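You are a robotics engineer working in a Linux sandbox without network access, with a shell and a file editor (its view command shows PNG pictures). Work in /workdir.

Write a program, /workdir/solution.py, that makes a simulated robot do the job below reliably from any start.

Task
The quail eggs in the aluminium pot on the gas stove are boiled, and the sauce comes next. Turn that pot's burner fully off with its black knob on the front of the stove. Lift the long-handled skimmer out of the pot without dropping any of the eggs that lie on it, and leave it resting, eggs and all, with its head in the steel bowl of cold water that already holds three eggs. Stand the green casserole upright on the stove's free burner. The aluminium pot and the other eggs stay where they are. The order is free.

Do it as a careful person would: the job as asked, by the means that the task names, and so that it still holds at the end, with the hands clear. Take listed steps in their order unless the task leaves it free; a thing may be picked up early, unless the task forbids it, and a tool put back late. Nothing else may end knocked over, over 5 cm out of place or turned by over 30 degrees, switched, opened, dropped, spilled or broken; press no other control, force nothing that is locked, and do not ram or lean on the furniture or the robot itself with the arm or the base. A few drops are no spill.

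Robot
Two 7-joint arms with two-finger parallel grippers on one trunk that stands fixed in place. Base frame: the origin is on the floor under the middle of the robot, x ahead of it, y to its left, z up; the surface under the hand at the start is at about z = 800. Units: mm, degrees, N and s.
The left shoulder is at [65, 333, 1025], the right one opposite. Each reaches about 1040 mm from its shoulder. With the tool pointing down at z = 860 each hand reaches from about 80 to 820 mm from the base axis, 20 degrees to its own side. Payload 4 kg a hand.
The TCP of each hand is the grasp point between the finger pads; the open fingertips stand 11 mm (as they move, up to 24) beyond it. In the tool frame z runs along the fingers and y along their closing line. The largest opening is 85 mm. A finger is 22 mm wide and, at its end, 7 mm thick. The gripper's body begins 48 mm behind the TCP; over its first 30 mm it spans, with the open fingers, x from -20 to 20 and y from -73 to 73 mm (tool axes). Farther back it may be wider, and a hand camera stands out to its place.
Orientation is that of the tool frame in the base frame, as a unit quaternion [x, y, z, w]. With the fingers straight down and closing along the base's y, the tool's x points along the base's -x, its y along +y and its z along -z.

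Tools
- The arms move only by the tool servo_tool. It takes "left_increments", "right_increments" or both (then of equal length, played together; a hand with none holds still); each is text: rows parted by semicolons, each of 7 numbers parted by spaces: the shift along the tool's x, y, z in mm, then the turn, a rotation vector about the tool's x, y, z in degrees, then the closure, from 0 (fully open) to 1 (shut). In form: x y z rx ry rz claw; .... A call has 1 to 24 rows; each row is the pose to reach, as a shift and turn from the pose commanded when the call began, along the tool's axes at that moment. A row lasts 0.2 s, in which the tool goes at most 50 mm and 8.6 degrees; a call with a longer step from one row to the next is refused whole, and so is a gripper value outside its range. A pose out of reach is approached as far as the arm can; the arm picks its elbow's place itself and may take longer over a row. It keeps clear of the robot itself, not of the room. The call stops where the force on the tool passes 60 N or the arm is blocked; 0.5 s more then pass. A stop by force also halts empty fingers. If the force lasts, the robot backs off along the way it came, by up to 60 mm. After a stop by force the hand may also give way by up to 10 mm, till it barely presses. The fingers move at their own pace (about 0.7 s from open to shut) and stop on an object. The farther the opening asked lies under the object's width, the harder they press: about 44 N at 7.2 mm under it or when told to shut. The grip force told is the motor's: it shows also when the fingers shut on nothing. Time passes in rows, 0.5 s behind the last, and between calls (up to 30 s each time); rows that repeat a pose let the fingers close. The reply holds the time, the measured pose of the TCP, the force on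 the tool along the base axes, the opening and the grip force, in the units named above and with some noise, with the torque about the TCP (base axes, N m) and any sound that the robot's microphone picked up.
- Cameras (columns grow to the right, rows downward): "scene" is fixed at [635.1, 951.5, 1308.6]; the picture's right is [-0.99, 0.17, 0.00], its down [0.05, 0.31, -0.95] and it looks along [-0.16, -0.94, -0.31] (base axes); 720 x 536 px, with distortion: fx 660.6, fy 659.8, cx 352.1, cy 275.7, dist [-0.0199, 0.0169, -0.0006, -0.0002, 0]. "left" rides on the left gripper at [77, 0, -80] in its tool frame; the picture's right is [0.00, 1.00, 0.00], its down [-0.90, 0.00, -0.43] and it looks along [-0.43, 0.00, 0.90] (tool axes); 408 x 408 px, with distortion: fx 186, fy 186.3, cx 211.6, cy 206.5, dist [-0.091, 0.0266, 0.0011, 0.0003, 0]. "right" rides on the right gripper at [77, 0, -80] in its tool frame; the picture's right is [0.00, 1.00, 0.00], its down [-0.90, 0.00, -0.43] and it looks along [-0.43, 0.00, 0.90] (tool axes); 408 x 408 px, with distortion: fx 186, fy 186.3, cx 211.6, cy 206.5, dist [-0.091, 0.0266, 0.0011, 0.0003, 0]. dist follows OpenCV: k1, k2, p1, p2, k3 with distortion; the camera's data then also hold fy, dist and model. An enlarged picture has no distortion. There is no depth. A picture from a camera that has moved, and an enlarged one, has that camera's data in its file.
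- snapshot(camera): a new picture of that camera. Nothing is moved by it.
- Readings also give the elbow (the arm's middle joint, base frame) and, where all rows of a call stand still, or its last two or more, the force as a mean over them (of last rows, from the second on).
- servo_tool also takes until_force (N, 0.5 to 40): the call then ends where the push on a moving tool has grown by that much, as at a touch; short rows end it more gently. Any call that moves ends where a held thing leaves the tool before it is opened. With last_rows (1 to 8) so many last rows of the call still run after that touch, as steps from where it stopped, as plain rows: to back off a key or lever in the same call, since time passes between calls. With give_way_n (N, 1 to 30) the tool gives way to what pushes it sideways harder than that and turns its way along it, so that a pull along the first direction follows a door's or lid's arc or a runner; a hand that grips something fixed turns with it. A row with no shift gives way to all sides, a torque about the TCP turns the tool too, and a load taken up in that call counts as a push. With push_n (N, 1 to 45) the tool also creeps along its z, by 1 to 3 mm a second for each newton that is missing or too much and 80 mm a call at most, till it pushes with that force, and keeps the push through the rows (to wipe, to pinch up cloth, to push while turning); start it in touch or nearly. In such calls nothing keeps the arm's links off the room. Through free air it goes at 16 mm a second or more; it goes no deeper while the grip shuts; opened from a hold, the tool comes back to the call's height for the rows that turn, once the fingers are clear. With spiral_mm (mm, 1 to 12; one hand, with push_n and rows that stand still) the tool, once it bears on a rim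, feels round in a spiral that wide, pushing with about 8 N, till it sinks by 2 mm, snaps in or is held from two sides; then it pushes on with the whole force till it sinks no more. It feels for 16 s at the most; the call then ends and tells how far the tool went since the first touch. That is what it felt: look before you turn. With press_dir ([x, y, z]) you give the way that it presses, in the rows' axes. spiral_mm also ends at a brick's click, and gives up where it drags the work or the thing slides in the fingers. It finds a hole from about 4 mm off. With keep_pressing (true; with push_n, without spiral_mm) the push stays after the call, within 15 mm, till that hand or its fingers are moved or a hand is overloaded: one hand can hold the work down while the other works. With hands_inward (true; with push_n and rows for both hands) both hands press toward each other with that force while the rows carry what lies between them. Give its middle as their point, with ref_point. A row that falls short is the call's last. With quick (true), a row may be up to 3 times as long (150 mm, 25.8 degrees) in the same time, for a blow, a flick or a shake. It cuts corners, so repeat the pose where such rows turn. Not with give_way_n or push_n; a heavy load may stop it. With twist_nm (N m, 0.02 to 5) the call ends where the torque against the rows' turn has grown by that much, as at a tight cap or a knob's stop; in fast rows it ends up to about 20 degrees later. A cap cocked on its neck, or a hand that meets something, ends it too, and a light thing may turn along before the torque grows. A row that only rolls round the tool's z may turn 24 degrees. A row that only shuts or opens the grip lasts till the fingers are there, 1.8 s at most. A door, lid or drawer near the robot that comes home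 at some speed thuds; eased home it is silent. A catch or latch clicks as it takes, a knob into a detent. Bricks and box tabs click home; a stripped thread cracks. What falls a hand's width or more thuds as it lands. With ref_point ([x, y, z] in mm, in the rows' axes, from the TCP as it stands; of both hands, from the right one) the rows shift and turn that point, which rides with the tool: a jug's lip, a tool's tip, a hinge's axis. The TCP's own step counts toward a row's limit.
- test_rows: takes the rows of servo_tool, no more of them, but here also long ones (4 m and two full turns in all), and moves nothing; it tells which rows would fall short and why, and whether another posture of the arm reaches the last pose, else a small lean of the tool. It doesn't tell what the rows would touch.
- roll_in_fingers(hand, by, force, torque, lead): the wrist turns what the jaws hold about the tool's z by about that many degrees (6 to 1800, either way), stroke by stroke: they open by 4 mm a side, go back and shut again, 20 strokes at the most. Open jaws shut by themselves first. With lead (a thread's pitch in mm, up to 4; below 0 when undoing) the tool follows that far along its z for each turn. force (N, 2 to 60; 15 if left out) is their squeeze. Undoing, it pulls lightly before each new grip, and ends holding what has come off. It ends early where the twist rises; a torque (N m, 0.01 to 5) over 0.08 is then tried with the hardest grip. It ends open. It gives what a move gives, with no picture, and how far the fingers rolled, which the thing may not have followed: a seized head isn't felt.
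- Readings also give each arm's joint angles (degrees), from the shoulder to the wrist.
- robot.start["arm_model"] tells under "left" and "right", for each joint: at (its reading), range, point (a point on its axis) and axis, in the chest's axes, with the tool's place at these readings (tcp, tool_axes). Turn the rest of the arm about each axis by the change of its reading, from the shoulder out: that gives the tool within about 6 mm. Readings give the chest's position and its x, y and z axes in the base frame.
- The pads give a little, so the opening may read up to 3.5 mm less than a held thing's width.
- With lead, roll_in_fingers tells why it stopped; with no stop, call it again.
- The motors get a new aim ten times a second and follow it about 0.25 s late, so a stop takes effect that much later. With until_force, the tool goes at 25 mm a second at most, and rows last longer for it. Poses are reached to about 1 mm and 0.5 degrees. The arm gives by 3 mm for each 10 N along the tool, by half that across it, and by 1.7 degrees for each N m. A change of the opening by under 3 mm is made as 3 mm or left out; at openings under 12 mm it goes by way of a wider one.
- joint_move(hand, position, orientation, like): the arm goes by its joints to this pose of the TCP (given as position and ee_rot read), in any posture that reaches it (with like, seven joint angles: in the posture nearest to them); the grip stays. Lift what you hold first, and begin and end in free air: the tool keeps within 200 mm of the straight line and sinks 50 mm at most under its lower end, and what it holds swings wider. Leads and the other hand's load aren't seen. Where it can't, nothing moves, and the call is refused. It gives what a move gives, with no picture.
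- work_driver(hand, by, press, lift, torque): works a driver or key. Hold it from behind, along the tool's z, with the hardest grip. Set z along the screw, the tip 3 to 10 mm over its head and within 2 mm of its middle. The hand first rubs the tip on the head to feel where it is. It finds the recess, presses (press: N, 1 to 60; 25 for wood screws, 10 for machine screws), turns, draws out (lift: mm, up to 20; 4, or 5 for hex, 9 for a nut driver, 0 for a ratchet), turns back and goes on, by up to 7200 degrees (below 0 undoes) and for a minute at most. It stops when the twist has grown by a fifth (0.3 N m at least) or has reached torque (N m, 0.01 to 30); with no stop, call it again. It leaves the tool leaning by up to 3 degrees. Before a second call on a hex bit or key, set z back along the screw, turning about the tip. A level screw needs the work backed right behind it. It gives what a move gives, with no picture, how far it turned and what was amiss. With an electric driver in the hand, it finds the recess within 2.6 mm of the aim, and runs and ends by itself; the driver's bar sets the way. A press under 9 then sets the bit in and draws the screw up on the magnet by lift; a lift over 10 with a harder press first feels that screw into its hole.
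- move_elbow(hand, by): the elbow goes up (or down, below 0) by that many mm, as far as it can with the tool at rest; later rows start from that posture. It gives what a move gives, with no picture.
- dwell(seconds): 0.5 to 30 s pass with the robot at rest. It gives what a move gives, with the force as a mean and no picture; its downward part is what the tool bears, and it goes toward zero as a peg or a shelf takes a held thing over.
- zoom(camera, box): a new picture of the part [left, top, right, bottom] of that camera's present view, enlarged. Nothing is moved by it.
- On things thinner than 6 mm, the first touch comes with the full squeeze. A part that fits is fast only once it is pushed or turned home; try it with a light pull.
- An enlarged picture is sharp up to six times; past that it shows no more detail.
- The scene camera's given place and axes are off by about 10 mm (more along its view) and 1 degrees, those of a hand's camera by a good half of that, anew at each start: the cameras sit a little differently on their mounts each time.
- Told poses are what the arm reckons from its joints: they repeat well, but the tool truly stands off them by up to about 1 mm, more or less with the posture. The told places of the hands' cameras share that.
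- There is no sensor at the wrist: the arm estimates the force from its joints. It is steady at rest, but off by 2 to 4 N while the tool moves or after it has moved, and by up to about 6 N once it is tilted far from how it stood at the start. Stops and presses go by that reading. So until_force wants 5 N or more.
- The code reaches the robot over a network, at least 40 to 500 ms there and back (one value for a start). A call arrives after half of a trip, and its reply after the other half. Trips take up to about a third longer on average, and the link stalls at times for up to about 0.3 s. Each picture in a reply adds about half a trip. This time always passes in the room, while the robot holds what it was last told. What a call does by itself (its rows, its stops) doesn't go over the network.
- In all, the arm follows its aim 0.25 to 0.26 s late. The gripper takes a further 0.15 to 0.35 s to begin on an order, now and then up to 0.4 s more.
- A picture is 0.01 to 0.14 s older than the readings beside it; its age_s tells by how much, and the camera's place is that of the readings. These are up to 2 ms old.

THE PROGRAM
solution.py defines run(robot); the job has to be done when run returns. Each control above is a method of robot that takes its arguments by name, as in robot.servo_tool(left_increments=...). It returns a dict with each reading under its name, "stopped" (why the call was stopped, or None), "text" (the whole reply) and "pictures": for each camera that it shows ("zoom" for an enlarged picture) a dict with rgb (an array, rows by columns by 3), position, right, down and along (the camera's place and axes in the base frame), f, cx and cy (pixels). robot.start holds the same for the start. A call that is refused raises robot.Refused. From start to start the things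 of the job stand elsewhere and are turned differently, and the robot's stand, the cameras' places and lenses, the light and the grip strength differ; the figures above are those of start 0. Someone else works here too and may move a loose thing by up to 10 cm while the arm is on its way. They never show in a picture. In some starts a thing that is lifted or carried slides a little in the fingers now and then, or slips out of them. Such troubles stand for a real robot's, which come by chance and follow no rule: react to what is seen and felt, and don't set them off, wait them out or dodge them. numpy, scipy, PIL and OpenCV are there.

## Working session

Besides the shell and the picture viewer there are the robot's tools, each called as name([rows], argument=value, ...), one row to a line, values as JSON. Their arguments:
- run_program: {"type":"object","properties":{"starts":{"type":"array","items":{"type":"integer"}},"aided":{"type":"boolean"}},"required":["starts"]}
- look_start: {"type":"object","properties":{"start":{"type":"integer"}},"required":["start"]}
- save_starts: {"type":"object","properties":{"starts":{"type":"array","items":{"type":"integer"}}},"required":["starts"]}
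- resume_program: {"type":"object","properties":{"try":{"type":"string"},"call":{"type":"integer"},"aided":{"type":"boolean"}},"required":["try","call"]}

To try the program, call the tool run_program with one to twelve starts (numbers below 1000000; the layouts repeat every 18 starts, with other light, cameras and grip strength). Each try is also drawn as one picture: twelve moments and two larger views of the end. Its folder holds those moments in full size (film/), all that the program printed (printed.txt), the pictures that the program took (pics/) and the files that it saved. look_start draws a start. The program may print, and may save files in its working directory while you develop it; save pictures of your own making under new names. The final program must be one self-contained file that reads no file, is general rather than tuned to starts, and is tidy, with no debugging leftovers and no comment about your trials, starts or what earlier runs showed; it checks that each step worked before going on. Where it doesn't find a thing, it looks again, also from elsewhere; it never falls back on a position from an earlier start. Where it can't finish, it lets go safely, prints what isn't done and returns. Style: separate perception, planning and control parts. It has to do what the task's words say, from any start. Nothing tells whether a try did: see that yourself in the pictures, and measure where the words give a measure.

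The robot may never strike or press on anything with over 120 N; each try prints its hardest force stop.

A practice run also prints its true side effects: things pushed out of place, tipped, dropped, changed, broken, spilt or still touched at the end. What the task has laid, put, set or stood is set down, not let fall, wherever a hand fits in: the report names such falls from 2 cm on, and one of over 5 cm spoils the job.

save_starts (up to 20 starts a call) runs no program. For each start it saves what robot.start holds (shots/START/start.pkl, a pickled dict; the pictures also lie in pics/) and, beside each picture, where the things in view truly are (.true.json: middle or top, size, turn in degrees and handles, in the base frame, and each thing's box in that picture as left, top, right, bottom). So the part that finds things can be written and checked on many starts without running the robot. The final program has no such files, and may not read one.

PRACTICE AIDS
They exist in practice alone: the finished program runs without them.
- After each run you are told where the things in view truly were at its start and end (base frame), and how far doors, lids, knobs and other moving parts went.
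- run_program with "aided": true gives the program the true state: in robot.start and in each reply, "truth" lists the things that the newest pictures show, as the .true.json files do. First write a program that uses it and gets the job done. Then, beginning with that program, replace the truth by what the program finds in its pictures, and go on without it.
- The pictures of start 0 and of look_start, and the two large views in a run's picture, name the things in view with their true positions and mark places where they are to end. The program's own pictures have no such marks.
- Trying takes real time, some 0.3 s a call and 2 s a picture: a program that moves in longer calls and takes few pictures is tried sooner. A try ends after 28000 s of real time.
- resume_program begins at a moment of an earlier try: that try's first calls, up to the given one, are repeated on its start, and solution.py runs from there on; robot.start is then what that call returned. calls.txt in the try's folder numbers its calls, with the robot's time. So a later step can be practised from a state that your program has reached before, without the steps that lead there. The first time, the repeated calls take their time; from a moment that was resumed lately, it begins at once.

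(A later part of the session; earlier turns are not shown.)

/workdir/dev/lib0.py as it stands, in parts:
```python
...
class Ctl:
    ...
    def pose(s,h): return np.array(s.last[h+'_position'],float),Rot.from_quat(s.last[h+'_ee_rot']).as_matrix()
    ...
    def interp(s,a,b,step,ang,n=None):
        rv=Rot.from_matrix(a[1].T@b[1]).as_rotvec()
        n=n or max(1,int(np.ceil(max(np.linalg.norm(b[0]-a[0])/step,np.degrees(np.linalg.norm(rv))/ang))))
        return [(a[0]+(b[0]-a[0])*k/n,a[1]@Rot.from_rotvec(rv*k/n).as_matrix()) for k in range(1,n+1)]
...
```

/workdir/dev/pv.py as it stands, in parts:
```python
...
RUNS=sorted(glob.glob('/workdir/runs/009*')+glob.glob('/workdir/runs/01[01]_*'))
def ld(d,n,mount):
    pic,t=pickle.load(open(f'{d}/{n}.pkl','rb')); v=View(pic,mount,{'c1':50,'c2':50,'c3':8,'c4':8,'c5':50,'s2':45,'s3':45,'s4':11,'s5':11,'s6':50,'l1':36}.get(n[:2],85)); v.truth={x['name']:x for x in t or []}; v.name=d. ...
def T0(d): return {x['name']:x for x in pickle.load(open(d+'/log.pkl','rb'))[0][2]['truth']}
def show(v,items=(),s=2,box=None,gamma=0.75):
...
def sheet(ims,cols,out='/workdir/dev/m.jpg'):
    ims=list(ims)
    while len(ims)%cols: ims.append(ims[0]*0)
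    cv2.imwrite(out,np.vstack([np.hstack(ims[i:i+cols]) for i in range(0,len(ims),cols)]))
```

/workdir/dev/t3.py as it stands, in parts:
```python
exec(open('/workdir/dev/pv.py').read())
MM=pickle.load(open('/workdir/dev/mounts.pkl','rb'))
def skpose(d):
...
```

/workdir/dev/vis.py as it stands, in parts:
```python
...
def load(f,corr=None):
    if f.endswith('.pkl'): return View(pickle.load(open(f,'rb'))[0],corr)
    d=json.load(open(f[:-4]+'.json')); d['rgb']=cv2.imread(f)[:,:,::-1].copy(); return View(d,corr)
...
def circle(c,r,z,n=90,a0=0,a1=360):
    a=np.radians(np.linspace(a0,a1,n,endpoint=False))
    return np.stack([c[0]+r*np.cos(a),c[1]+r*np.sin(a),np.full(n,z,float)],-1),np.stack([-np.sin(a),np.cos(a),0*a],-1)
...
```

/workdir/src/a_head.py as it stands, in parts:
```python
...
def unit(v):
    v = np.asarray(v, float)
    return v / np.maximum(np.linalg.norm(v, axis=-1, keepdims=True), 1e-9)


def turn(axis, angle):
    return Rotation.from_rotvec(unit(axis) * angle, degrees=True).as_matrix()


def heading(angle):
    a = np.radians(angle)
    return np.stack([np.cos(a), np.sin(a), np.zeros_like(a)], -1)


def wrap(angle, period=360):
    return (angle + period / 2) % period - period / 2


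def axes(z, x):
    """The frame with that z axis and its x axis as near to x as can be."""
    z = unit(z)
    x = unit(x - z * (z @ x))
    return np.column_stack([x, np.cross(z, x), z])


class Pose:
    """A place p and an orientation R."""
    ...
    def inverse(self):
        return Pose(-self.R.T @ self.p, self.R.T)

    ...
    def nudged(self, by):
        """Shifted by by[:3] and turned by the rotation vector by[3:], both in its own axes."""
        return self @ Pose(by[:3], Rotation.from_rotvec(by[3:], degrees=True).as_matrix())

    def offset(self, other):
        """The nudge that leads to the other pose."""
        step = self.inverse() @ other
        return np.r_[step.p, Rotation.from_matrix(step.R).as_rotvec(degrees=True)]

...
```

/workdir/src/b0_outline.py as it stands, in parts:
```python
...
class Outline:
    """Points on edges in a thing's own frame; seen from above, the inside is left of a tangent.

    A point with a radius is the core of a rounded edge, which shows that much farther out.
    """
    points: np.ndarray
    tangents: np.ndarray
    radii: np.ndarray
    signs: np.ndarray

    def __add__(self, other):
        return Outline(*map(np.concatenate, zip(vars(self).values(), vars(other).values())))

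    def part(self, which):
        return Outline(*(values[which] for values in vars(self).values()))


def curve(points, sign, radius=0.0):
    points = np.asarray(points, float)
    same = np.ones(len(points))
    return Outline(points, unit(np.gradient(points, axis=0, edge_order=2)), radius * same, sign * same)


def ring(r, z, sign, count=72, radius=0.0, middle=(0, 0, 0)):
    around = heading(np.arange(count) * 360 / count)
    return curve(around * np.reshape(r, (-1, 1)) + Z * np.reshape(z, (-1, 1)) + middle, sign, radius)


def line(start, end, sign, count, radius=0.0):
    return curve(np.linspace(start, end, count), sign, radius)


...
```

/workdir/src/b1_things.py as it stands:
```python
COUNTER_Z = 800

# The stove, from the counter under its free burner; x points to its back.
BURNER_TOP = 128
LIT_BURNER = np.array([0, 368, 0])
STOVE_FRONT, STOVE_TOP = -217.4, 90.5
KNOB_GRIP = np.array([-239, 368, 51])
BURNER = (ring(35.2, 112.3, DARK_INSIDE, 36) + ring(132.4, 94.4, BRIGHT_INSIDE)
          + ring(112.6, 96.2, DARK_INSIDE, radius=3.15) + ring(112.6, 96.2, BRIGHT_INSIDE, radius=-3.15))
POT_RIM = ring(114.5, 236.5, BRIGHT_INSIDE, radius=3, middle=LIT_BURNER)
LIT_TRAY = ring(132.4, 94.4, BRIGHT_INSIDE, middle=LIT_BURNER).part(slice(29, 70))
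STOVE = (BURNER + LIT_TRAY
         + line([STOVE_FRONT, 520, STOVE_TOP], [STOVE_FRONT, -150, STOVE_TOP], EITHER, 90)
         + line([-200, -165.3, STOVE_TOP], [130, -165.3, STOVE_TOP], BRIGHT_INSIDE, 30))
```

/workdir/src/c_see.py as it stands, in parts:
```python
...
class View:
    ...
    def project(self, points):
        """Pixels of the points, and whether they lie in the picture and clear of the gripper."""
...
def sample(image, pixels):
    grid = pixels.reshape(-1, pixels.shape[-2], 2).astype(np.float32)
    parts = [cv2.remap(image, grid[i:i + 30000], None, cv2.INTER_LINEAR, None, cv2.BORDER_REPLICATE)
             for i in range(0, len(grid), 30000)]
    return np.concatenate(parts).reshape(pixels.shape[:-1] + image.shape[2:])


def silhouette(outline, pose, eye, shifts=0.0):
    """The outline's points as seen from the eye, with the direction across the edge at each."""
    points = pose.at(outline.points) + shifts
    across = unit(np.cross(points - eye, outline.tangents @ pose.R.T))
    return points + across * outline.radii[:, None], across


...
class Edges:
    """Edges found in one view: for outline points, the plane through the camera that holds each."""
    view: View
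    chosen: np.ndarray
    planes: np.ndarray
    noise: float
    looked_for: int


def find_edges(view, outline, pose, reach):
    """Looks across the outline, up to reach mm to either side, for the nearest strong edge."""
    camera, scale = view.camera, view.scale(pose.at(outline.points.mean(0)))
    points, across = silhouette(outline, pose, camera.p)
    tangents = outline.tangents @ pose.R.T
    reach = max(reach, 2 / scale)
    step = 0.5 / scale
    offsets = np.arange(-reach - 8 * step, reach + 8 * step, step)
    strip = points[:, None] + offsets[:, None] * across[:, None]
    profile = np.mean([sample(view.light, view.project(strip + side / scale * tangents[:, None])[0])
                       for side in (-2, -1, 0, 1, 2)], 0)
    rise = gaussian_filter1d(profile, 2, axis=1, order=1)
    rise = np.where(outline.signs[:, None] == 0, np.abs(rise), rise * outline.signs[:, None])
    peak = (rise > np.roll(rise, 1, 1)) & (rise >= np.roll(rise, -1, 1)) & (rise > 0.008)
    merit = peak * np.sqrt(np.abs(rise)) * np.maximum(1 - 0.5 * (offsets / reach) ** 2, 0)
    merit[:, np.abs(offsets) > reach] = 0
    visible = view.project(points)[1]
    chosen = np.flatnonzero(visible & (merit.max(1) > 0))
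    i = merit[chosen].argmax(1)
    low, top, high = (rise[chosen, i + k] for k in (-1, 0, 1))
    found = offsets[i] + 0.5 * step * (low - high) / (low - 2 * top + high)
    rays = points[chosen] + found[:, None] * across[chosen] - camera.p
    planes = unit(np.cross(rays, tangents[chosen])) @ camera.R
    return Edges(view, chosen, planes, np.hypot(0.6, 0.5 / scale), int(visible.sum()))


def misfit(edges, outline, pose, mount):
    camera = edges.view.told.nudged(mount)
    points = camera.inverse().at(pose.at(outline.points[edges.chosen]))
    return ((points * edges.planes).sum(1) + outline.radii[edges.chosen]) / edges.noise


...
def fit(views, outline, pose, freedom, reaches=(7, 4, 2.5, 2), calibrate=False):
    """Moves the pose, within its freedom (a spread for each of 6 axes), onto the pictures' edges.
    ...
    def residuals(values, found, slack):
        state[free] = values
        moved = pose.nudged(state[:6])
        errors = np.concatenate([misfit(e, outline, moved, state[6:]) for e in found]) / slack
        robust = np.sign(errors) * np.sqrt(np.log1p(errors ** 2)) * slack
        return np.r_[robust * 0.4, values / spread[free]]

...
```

View /workdir/dev/m.jpg

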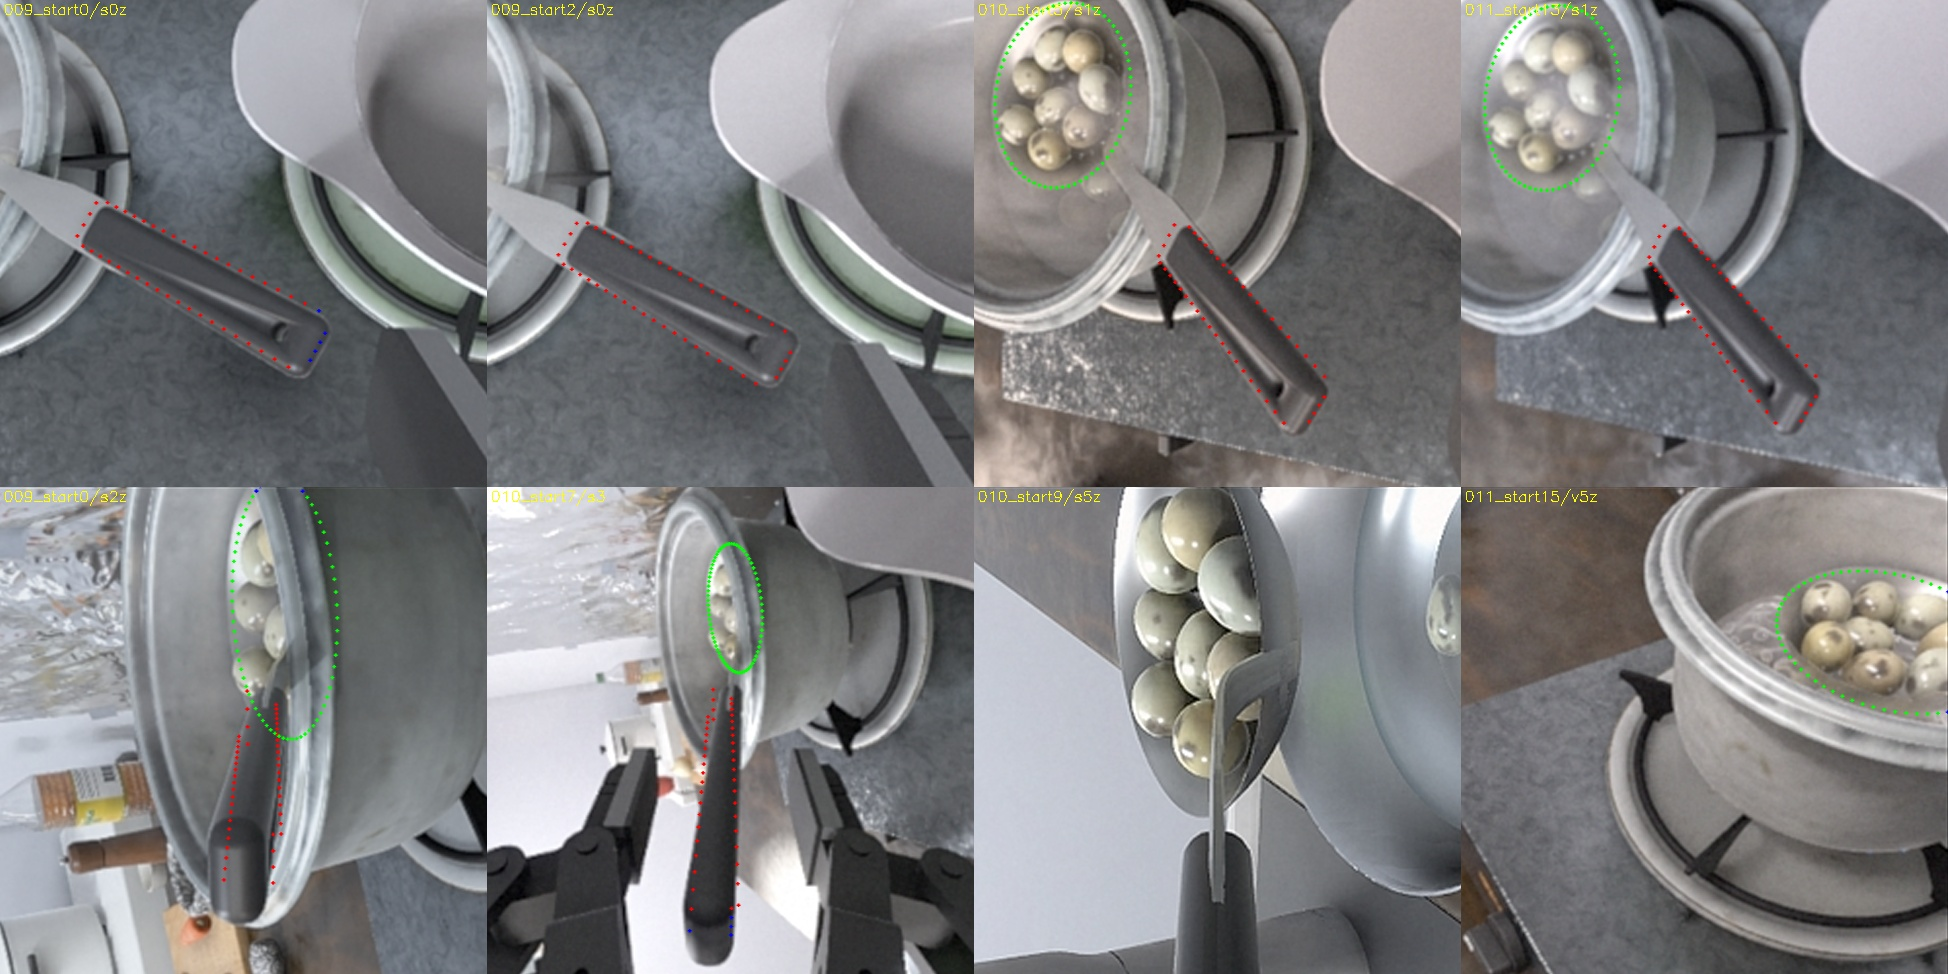

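```bash
cd /workdir && python3 - <<'E'
s=open('src/b0_outline.py').read()
s=s.replace("""    A point with a radius is the core of a rounded edge, which shows that much farther out.
""","""    A point is the core of a box (its half sizes are the girth) rounded off by a radius,
    so the edge shows that much farther out.
""").replace("    radii: np.ndarray\n","    radii: np.ndarray\n    girths: np.ndarray\n")
s=s.replace("def curve(points, sign, radius=0.0):","def curve(points, sign, radius=0.0, girth=(0, 0, 0)):")
s=s.replace("""    return Outline(points, unit(np.gradient(points, axis=0, edge_order=2)), radius * same, sign * same)
""","""    return Outline(points, unit(np.gradient(points, axis=0, edge_order=2)), radius * same,
                   same[:, None] * girth, sign * same)
""")
s=s.replace("""def line(start, end, sign, count, radius=0.0):
    return curve(np.linspace(start, end, count), sign, radius)
""","""def line(start, end, sign, count, radius=0.0, girth=(0, 0, 0)):
    return curve(np.linspace(start, end, count), sign, radius, girth)
""")
s=s.replace("""    def part(self, which):
        return Outline(*(values[which] for values in vars(self).values()))
""","""    def part(self, which):
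        return Outline(*(values[which] for values in vars(self).values()))

    def bulge(self, across):
        \"\"\"How far the edge stands off each point in that direction (in the thing's axes).\"\"\"
        return self.radii + (np.abs(across) * self.girths).sum(-1)
""")
open('src/b0_outline.py','w').write(s)
s=open('src/c_see.py').read()
s=s.replace("return points + across * outline.radii[:, None], across","return points + across * outline.bulge(across @ pose.R)[..., None], across")
s=s.replace("""    chosen: np.ndarray
""","""    outline: Outline
""").replace("Edges(view, chosen, planes,","Edges(view, outline.part(chosen), planes,")
s=s.replace("""def misfit(edges, outline, pose, mount):
    camera = edges.view.told.nudged(mount)
    points = camera.inverse().at(pose.at(outline.points[edges.chosen]))
    return ((points * edges.planes).sum(1) + outline.radii[edges.chosen]) / edges.noise
""","""def misfit(edges, pose, mount):
    \"\"\"How far the outline at that pose lies from each edge, in units of the edges' noise.\"\"\"
    seen = edges.view.told.nudged(mount).inverse() @ pose
    apart = (seen.at(edges.outline.points) * edges.planes).sum(1)
    return (apart + edges.outline.bulge(edges.planes @ seen.R)) / edges.noise
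""").replace("misfit(e, outline, ","misfit(e, ")
s=s.replace("    looked_for: int\n","    looked_for: int\n    chosen: np.ndarray\n").replace("int(visible.sum()))","int(visible.sum()), chosen)")
open('src/c_see.py','w').write(s)
E
cat >> src/b1_things.py <<'E'

# The casserole, from the middle of its base; x points to one of its ears.
FROM_EAR = np.abs(wrap(np.arange(120) * 3.0, 180))
CASSEROLE = ring(
    np.interp(FROM_EAR, [0, 4, 8, 12, 16, 20, 25, 30, 40, 50, 70],
              [156.6, 156.3, 154.0, 148.4, 140.5, 132.3, 125.2, 121.9, 119.1, 117.5, 116.2]),
    np.interp(FROM_EAR, [0, 10, 20, 30, 55], [129.0, 126.7, 119.0, 114.8, 113.0]),
    BRIGHT_INSIDE, 120, radius=2)
E
cat > dev/ba3.py <<'E'
exec(open('/workdir/dev/pv.py').read())
from dataclasses import replace
MM=pickle.load(open('/workdir/dev/mounts.pkl','rb'))
def skpose(d):
    t=T0(d)['skimmer']; u=heading(t['yaw']); 
    return Pose(np.r_[t['centre'][:2],1105]+140*u,turn(Z,t['yaw'])@turn(Y,-24))
def model(q):
    g=np.linspace([0,q[0],q[1]],[0,q[2],q[3]],24)
    return line([30,0,0],[-66,0,0],0,24,3,g)+line([-66,0,0],[30,0,0],0,24,3,g[::-1])+line([q[4],-6,0],[q[4],6,0],0,6,3,(0,0,q[1]))+line([q[5],7,3+q[3]],[q[5],-7,3+q[3]],1,6)
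q=np.array([7,2.5,7,2.5,34,-72,0,0,0,0,0,0.]); names=('v4z','s0z','s1z','s2z','s3')
R_=[d for d in RUNS if os.path.exists(d+'/s3.pkl')]
V=[[ld(d,n,MM[d]) for n in names] for d in R_]; P=[skpose(d) for d in R_]
for reach in (5,4,3,2):
    o=model(q); E=[[find_edges(v,o,p.nudged(q[6:]),reach) for v in vs] for vs,p in zip(V,P)]
    def res(x):
        oo=model(x); return np.r_[np.concatenate([misfit(replace(e,outline=oo.part(e.chosen)),p.nudged(x[6:]),e.view.mount) for es,p in zip(E,P) for e in es]),x[6]*100]
    r=least_squares(res,q,loss='cauchy',f_scale=reach/2,max_nfev=25); q=r.x; print(np.round(q,2).tolist(),np.median(abs(r.fun)),np.mean(abs(r.fun)<1.6))
o=model(q)
# rectified mean pictures in the plane of the grip and from the side
ims=[]
for j in (0,1,2):
    acc=0
    for vs,p in zip(V,P):
        f=fit(vs,o,p.nudged(q[6:]),[5,5,5,2,2,2]); 
        if j==0: print(p.nudged(q[6:]).offset(f.pose),round(f.support,2))
        xs,ys=np.meshgrid(np.arange(-240,50,.2),np.arange(25,-25,-.2)); uv=vs[j].project(f.pose.at(np.dstack([xs,ys,0*xs])))[0]
        acc=acc+sample(vs[j].rgb,uv)/len(V)
    im=np.ascontiguousarray(np.clip(acc[:,:,::-1]*1.4,0,255).astype(np.uint8))
    for x in range(-240,50,20):
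        cv2.putText(im,str(x),((x+240)*5-10,12),0,.4,(0,255,255))
        for y in (-10,-5,0,5,10): cv2.circle(im,((x+240)*5,(25-y)*5),1,(0,0,255),-1)
    ims.append(im)
sheet(ims,1)
E
time python3 dev/ba3.py
```

```text
[6.83, 2.13, 7.06, 2.27, 33.02, -71.19, -0.0, 0.13, -0.43, 0.08, -2.47, 0.16] 1.0570899436930052 0.6637882485451474
[6.82, 1.83, 7.25, 1.89, 32.94, -72.61, -0.0, 0.13, -0.87, 1.7, -3.04, 0.41] 1.004547306963194 0.7021473528322844
[6.93, 1.7, 7.45, 1.67, 32.97, -72.93, -0.0, 0.02, -0.93, 1.94, -3.05, 0.46] 0.9621548120837284 0.7485196150999259
[7.17, 1.38, 7.61, 1.41, 33.08, -73.25, 0.0, -0.12, -1.08, 4.34, -2.97, 0.44] 0.8453702684225834 0.8031285768790538
[ 0.3 -1.6  1.4  0.1  0.1 -0.3] 0.88
[-0.3  0.4  0.1  0.8 -0.3 -0.3] 0.8
[-0.   1.2 -0.5 -0.8 -0.1  0.3] 0.88
[ 0.4 -0.3  1.1 -1.2 -0.1 -0.2] 0.92
[-0.2 -0.3  0.9 -0.4 -0.2  0.1] 0.91
[-0.   0.1  0.6 -0.1 -0.1  0. ] 0.94
[-0.2  1.4 -0.8 -0.5 -0.1  0. ] 0.88
[ 0.2 -0.1 -0.  -0.6 -0.4 -0. ] 0.89
[ 0.2 -1.1  0.6  0.4 -0.1 -0.4] 0.92
[-1.  -1.6 -0.4 -0.2  0.  -0.5] 0.89
[-0.   0.4 -0.4 -0.1 -0.3 -0. ] 0.93
[ 0.5 -0.4  1.6 -1.  -0.5 -0.3] 0.83
[-0.2  0.6  0.3 -0.4 -0.1  0.2] 0.91
[-0.   0.4 -0.9 -0.6 -0.2 -0.3] 0.83
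[ 0.3 -0.1 -0.5 -0.6 -0.1  0.1] 0.9
[-0.   0.1  0.4 -0.2 -0.2 -0.2] 0.91
[ 1.   0.3  0.1 -0.2 -0.1 -0.1] 0.95
[-0.5 -0.7 -0.2 -0.3 -0.  -0.2] 0.88
[-0.5 -1.1 -1.  -0.2 -0.2 -0.6] 0.92
real	0m10.489s
user	0m12.901s
sys	0m0.207s
```

View /workdir/dev/m.jpg

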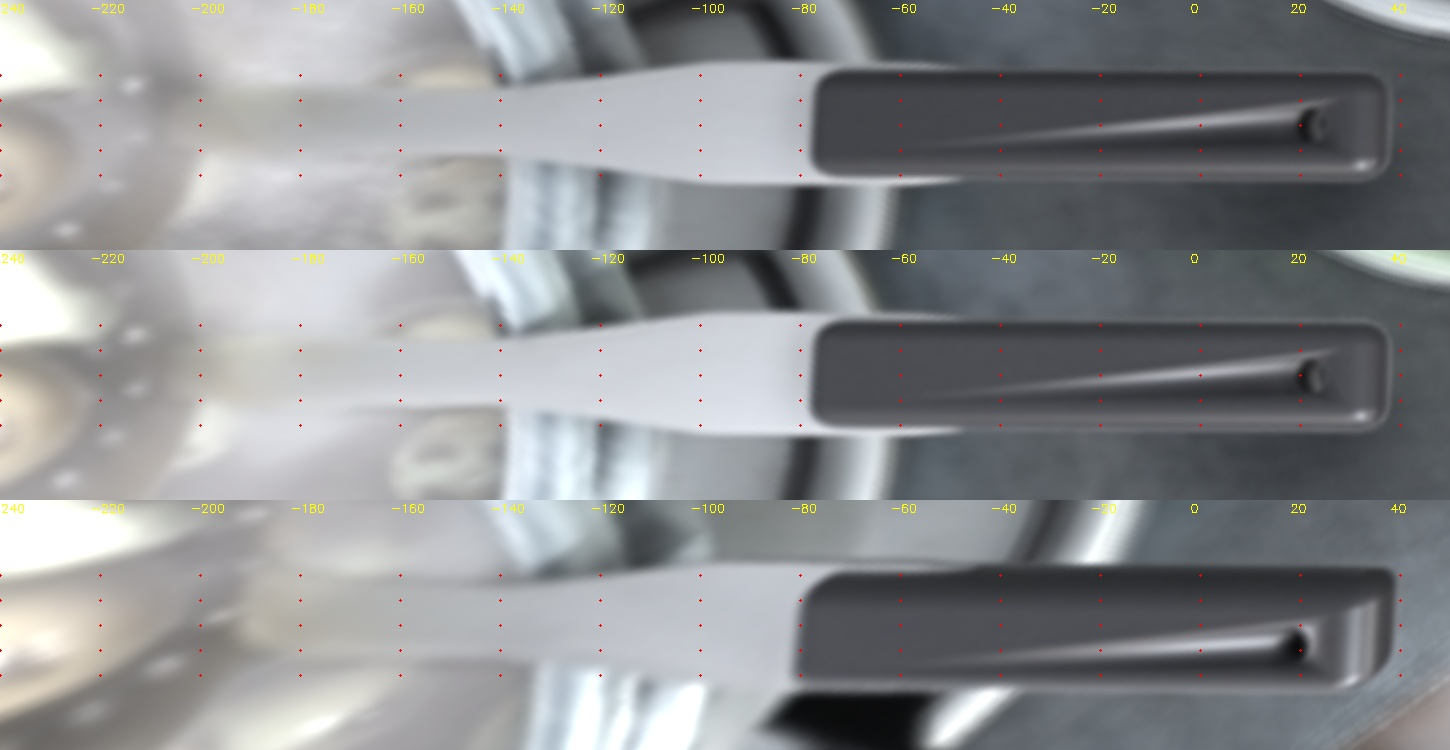

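```bash
cd /workdir && cat > dev/ba4.py <<'E'
exec(open('/workdir/dev/pv.py').read())
from dataclasses import replace
MM=pickle.load(open('/workdir/dev/mounts.pkl','rb'))
GRIP=Pose([0,0,0],axes(-turn(Y,-24)@X,Y))
def toolpose(v):
    T=np.radians(25.55); C=Pose([77,0,-80],np.array([[0,1,0],[-np.cos(T),0,-np.sin(T)],[-np.sin(T),0,np.cos(T)]]).T)
    return v.told@C.inverse()
def model(q):
    return ring(q[0],0,0,60,0.5,middle=(0,0,0))
R_=[d for d in RUNS if os.path.exists(d+'/s5z.pkl')]
ims=[]
for d in R_:
    vs=[ld(d,n,MM[d]) for n in ('s4z','s5z')]
    for v in vs:
        p=toolpose(v)@GRIP.inverse()@Pose([-255,0,-124])
        f=fit([v],ring(63,0,0,72,0.5),p,[5,5,5,3,3,0]); print(p.offset(f.pose),round(f.support,2),end=' ')
        ims.append(show(v,[(ring(63,0,0,72,0.5),f.pose)],1.2,(110,0,310,250)))
    print()
sheet(ims[:32],8)
E
python3 dev/ba4.py
```

```text
[-0.5 -1.4  1.7  0.2 -3.3 -0. ] 0.55 [-1.8 -2.   3.   2.  -4.7  0. ] 0.52 
[ 0.1 -2.6  1.2 -0.3 -2.8  0. ] 0.5 [-0.2 -5.2  2.7  1.6 -4.   0. ] 0.59 
[-0.8  0.2  0.2 -0.2 -4.  -0. ] 0.54 [-0.9 -1.9  0.7  0.2 -3.9 -0. ] 0.38 
[-1.  -0.8  2.   0.4 -3.4  0. ] 0.65 [-1.  -0.8  1.3  0.9 -3.8  0. ] 0.38 
[-1.7 -0.1  2.3  0.4 -4.8 -0. ] 0.57 [-0.9 -3.4  2.4  0.9 -4.5 -0. ] 0.56 
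[-1.6  1.3  1.2 -0.2 -3.2 -0. ] 0.43 [-0.4 -2.9  1.9  1.3 -5.2  0. ] 0.46 
[-1.2  1.2  0.4 -0.  -3.5 -0. ] 0.65 [-2.2 -2.8  3.4  1.4 -2.9 -0. ] 0.53 
[ 0.7 -4.5  1.2 -0.  -3.9 -0. ] 0.58 [-1.7  0.4  2.1 -0.2 -4.4 -0. ] 0.44 
[ 0.1 -2.1  0.1 -1.7 -3.  -0. ] 0.48 [-1.9 -1.   2.7  3.3 -4.1 -0. ] 0.54 
[-0.6  0.9 -0.3 -0.2 -3.   0. ] 0.71 [-1.2  0.2  0.9  0.2 -4.1 -0. ] 0.54 
[-0.5 -2.7  1.6 -0.2 -3.3  0. ] 0.57 [-0.1 -3.7  3.4  2.7 -2.8  0. ] 0.54 
[-1.  -1.1  1.2  0.3 -4.6 -0. ] 0.6 [ 1.9  2.8 -3.1 -0.6  2.1  0. ] 0.42 
[-1.2 -1.3  2.4  1.1 -3.7  0. ] 0.48 [-0.7 -5.8  2.6  1.  -4.1 -0. ] 0.5 
[-0.1  0.6 -0.3 -0.8 -1.7  0. ] 0.54 [-1.1  0.2  0.9 -1.2 -4.7 -0. ] 0.46 
[-1.5  0.   1.4  0.3 -4.6 -0. ] 0.56 [-1.2  0.   1.3  4.  -3.9 -0. ] 0.56 
[-0.6  1.1  0.  -1.9 -3.3 -0. ] 0.54 [-0.6 -1.7  1.  -0.4 -3.6  0. ] 0.63 
[-1.3 -0.8  1.9  2.  -3.8  0. ] 0.46 [ 0.1 -6.3  1.1  2.7 -4.7 -0. ] 0.61 
[-0.3 -0.7  0.8 -1.3 -2.6 -0. ] 0.73 [-1.2 -2.6  1.8  0.6 -4.8 -0. ] 0.55 
[-0.1 -2.2  1.5  0.1 -4.3  0. ] 0.58 [-1.8 -2.5  2.5  1.5 -2.7  0. ] 0.49 
```

View /workdir/dev/m.jpg

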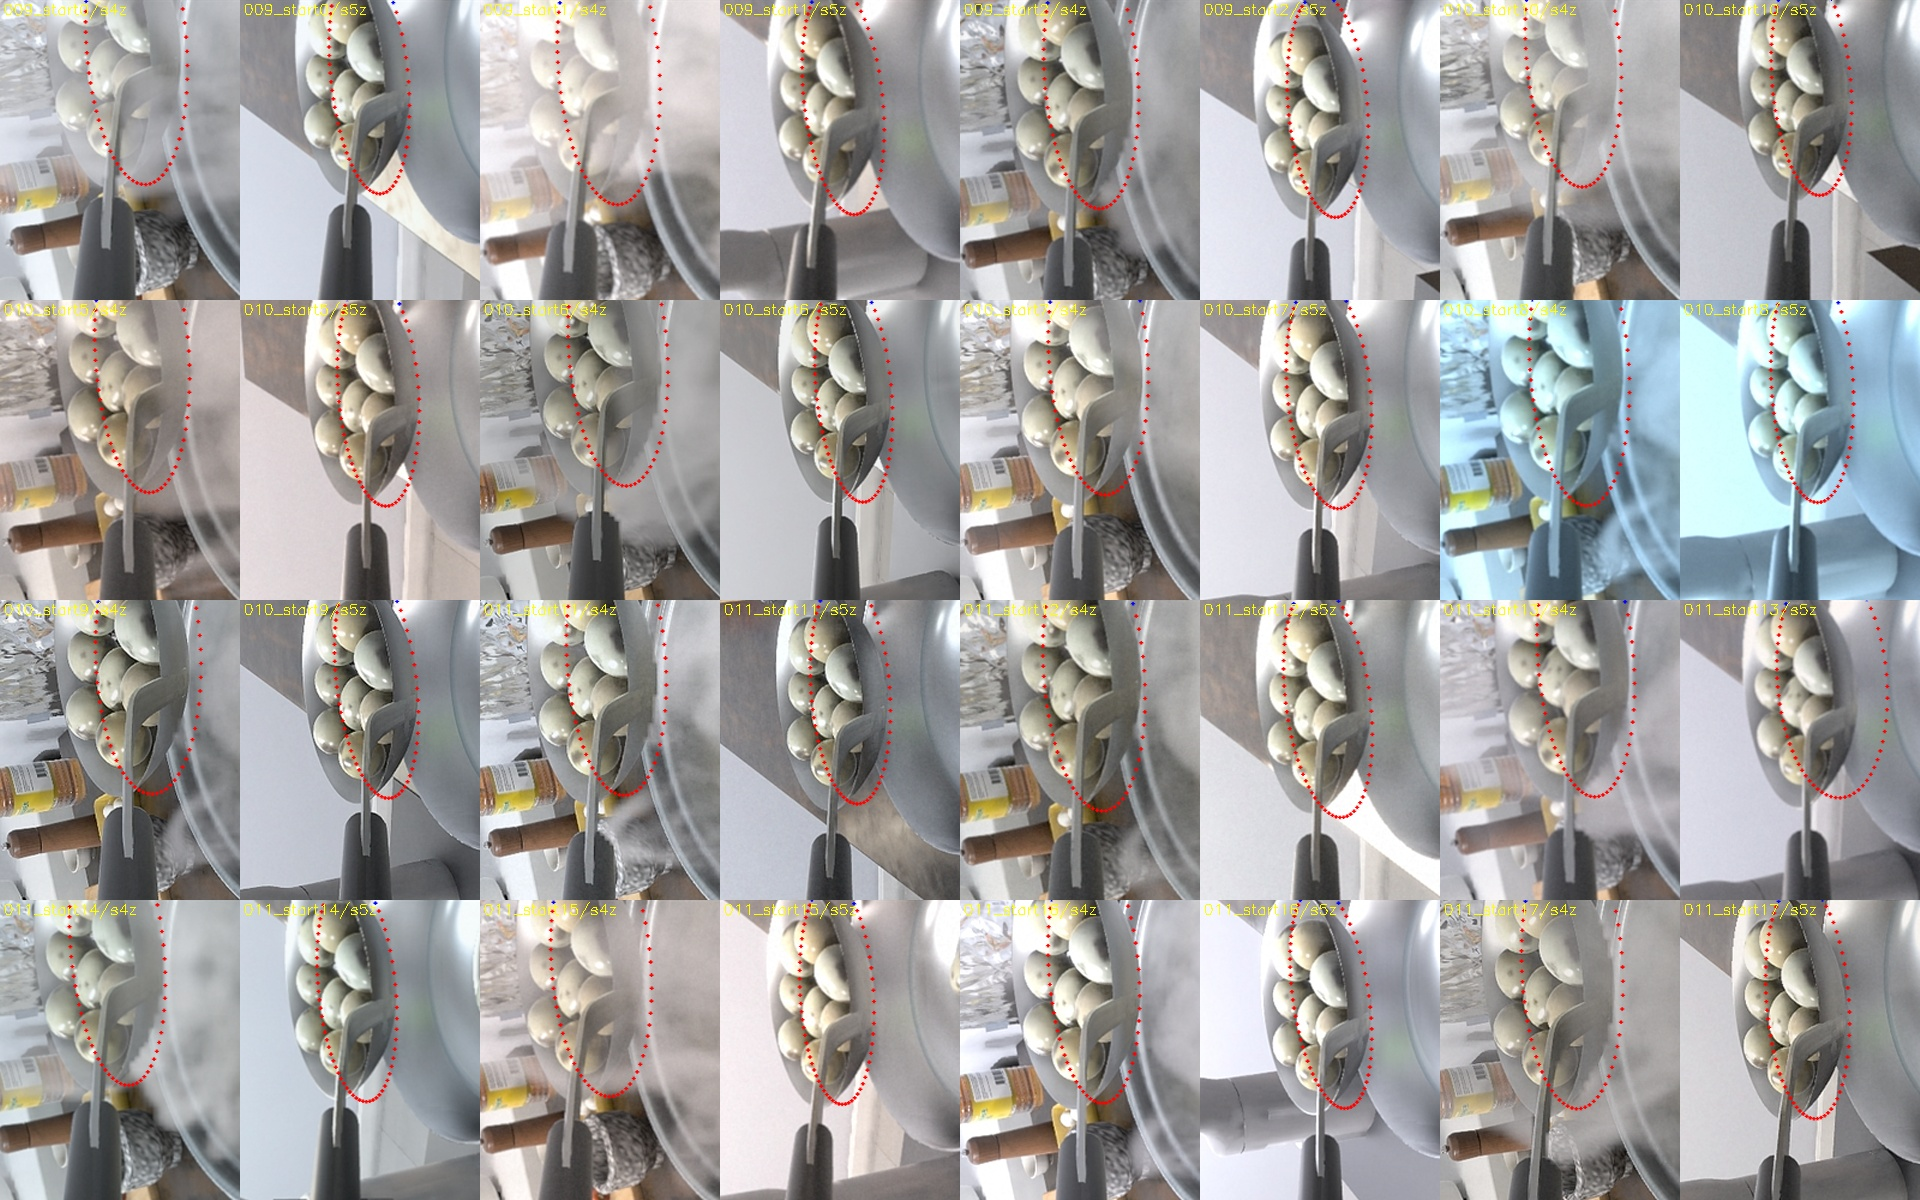

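```bash
cd /workdir && cat > dev/ba4.py <<'E'
exec(open('/workdir/dev/pv.py').read())
from dataclasses import replace
MM=pickle.load(open('/workdir/dev/mounts.pkl','rb'))
GRIP=Pose([0,0,0],axes(-turn(Y,-24)@X,Y))
def toolpose(v):
    T=np.radians(25.55); C=Pose([77,0,-80],np.array([[0,1,0],[-np.cos(T),0,-np.sin(T)],[-np.sin(T),0,np.cos(T)]]).T)
    return v.told@C.inverse()
def model(q): return ring(q[0],q[2],0,72,0.5,middle=(q[1],0,0))
R_=[d for d in RUNS if os.path.exists(d+'/s5z.pkl')]
V=[ld(d,'s5z',MM[d]) for d in R_]; P=[toolpose(v)@GRIP.inverse() for v in V]; q=np.array([63,-261,-107.])
from scipy.sparse import lil_matrix
D=np.zeros((len(V),6)); sp=np.array([1,1.5,.5,1,.3,.5])
for reach in (6,4,3,2):
    o=model(q); E=[find_edges(v,o,p.nudged(dd),reach) for v,p,dd in zip(V,P,D)]
    def res(x):
        oo=model(x); DD=x[3:].reshape(-1,6); return np.concatenate([misfit(replace(e,outline=oo.part(e.chosen)),p.nudged(dd),e.view.mount) for e,p,dd in zip(E,P,DD)]+[(DD/sp).ravel()])
    r=least_squares(res,np.r_[q,D.ravel()],loss='cauchy',f_scale=reach/2,max_nfev=8); q=r.x[:3]; D=r.x[3:].reshape(-1,6); print(q,np.median(abs(r.fun)),np.mean(abs(r.fun)<1.6),D.mean(0))
o=model(q)
sheet([show(v,[(o,p.nudged(dd))],1.5,(110,0,310,280)) for v,p,dd in zip(V,P,D)][:12],6)
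E
python3 dev/ba4.py
```

```text
[  63.2 -260.8 -106.1] 0.6492540855480617 0.7324185248713551 [ 0.  -0.1  0.   0.   0.   0.4]
[  63.3 -260.7 -105.5] 0.4018955075667632 0.8519793459552496 [ 0.  -0.1  0.1  0.3 -0.1  0.5]
[  59.6 -241.3  -97.1] 0.3268444467494521 0.9090121317157712 [ 0.2  0.6  0.   0.5 -0.1 -0.3]
[  60.2 -244.7  -98.6] 0.26688522772522627 0.9352580927384077 [ 0.2  0.3  0.   0.4 -0.1 -0.2]
```

View /workdir/dev/m.jpg

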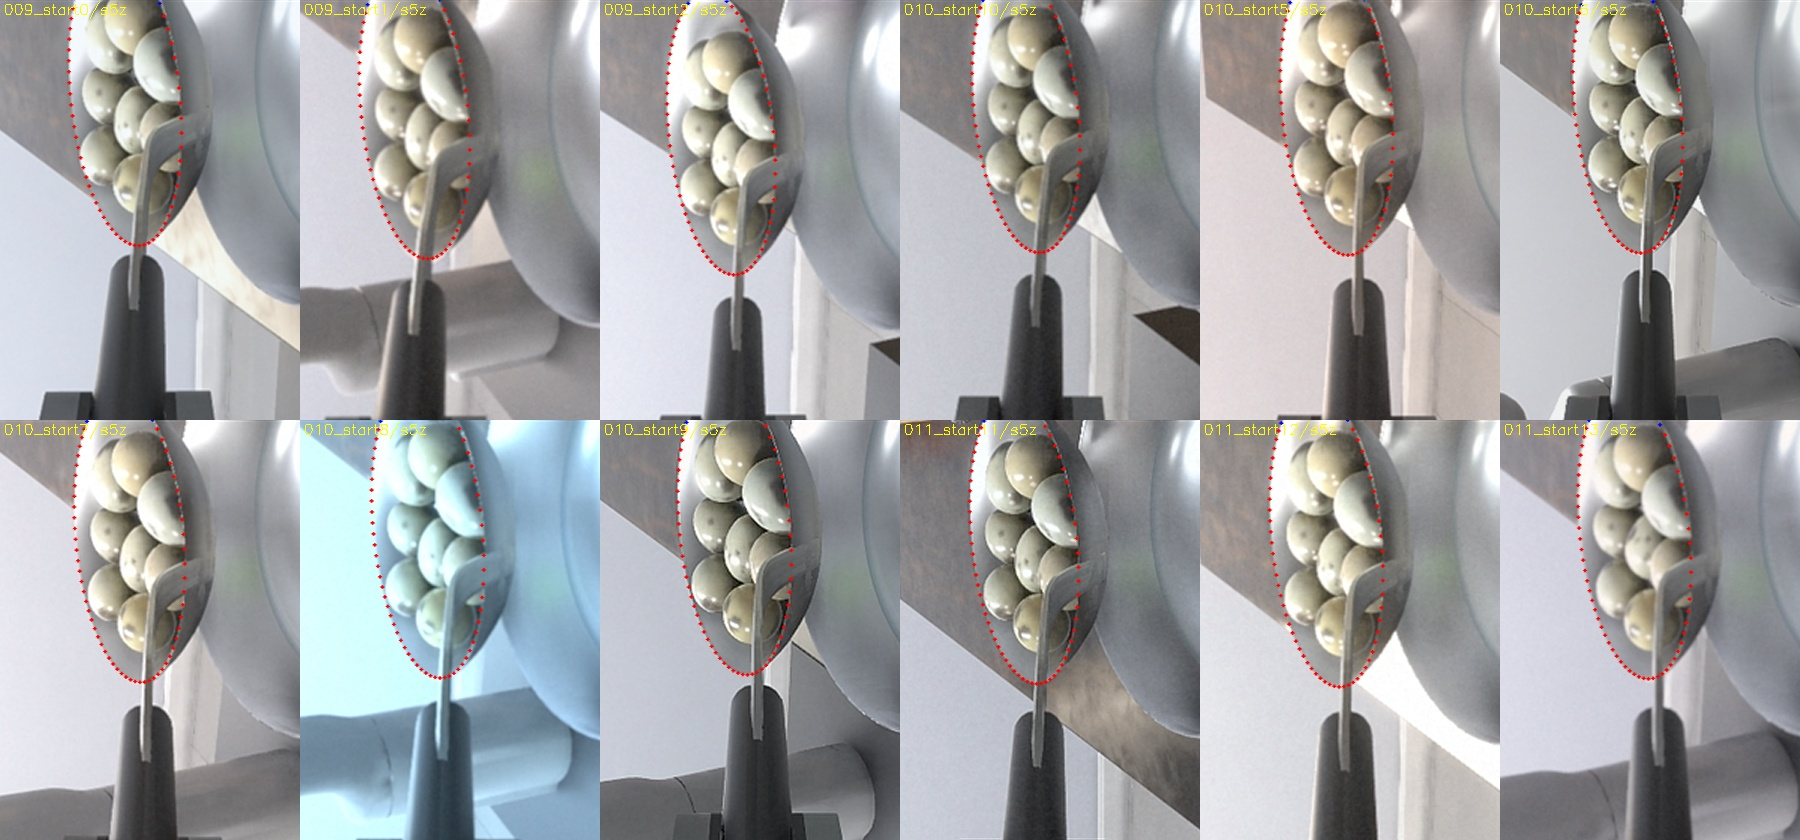

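```bash
cd /workdir && python3 - <<'E'
import json,glob
for f in ['shots/0/pics/000_scene.true.json'] if glob.glob('shots/0/pics/000_scene.true.json') else glob.glob('shots/0/**/*scene*.true.json',recursive=True):
    d=json.load(open(f))
    for t in (d if isinstance(d,list) else d.get('things',d)):
        if t['name'] in('skimmer','steel bowl','green casserole','left burner knob','single cream carton','aluminium pot'): print(t)
E
```

```text
{'name': 'left burner knob', 'centre': [539.0, 200.0, 851.0], 'handles': [[531.0, 200.0, 851.0]], 'moves': 'turns', 'axis': [-1.0, 0.0, 0.0], 'pivot': [549.0, 200.0, 851.0], 'now': 100.0, 'shut_open': [0.0, 160.0], 'box': [321, 405, 340, 432]}
{'name': 'skimmer', 'centre': [735.0, 113.0, 1042.0], 'size': [357.0, 126.0, 155.0], 'yaw': -121.0, 'tilt': 3, 'foot_top_z': [956.0, 1128.0], 'box': [69, 183, 237, 333]}
{'name': 'steel bowl', 'centre': [412.0, 269.0, 843.0], 'size': [210.0, 205.0, 86.0], 'yaw': -97.0, 'tilt': 0, 'foot_top_z': [800.0, 886.0], 'box': [350, 377, 523, 504]}
{'name': 'green casserole', 'centre': [352.0, -67.0, 865.0], 'size': [316.0, 230.0, 131.0], 'yaw': -110.0, 'tilt': 0, 'foot_top_z': [800.0, 931.0], 'handles': [[399.0, 65.0, 920.0], [305.0, -199.0, 920.0]], 'box': [345, 262, 483, 377]}
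{'name': 'single cream carton', 'centre': [510.0, -400.0, 866.0], 'size': [57.0, 57.0, 133.0], 'yaw': -100.0, 'tilt': 0, 'foot_top_z': [800.0, 933.0], 'box': [288, 243, 316, 303]}
```

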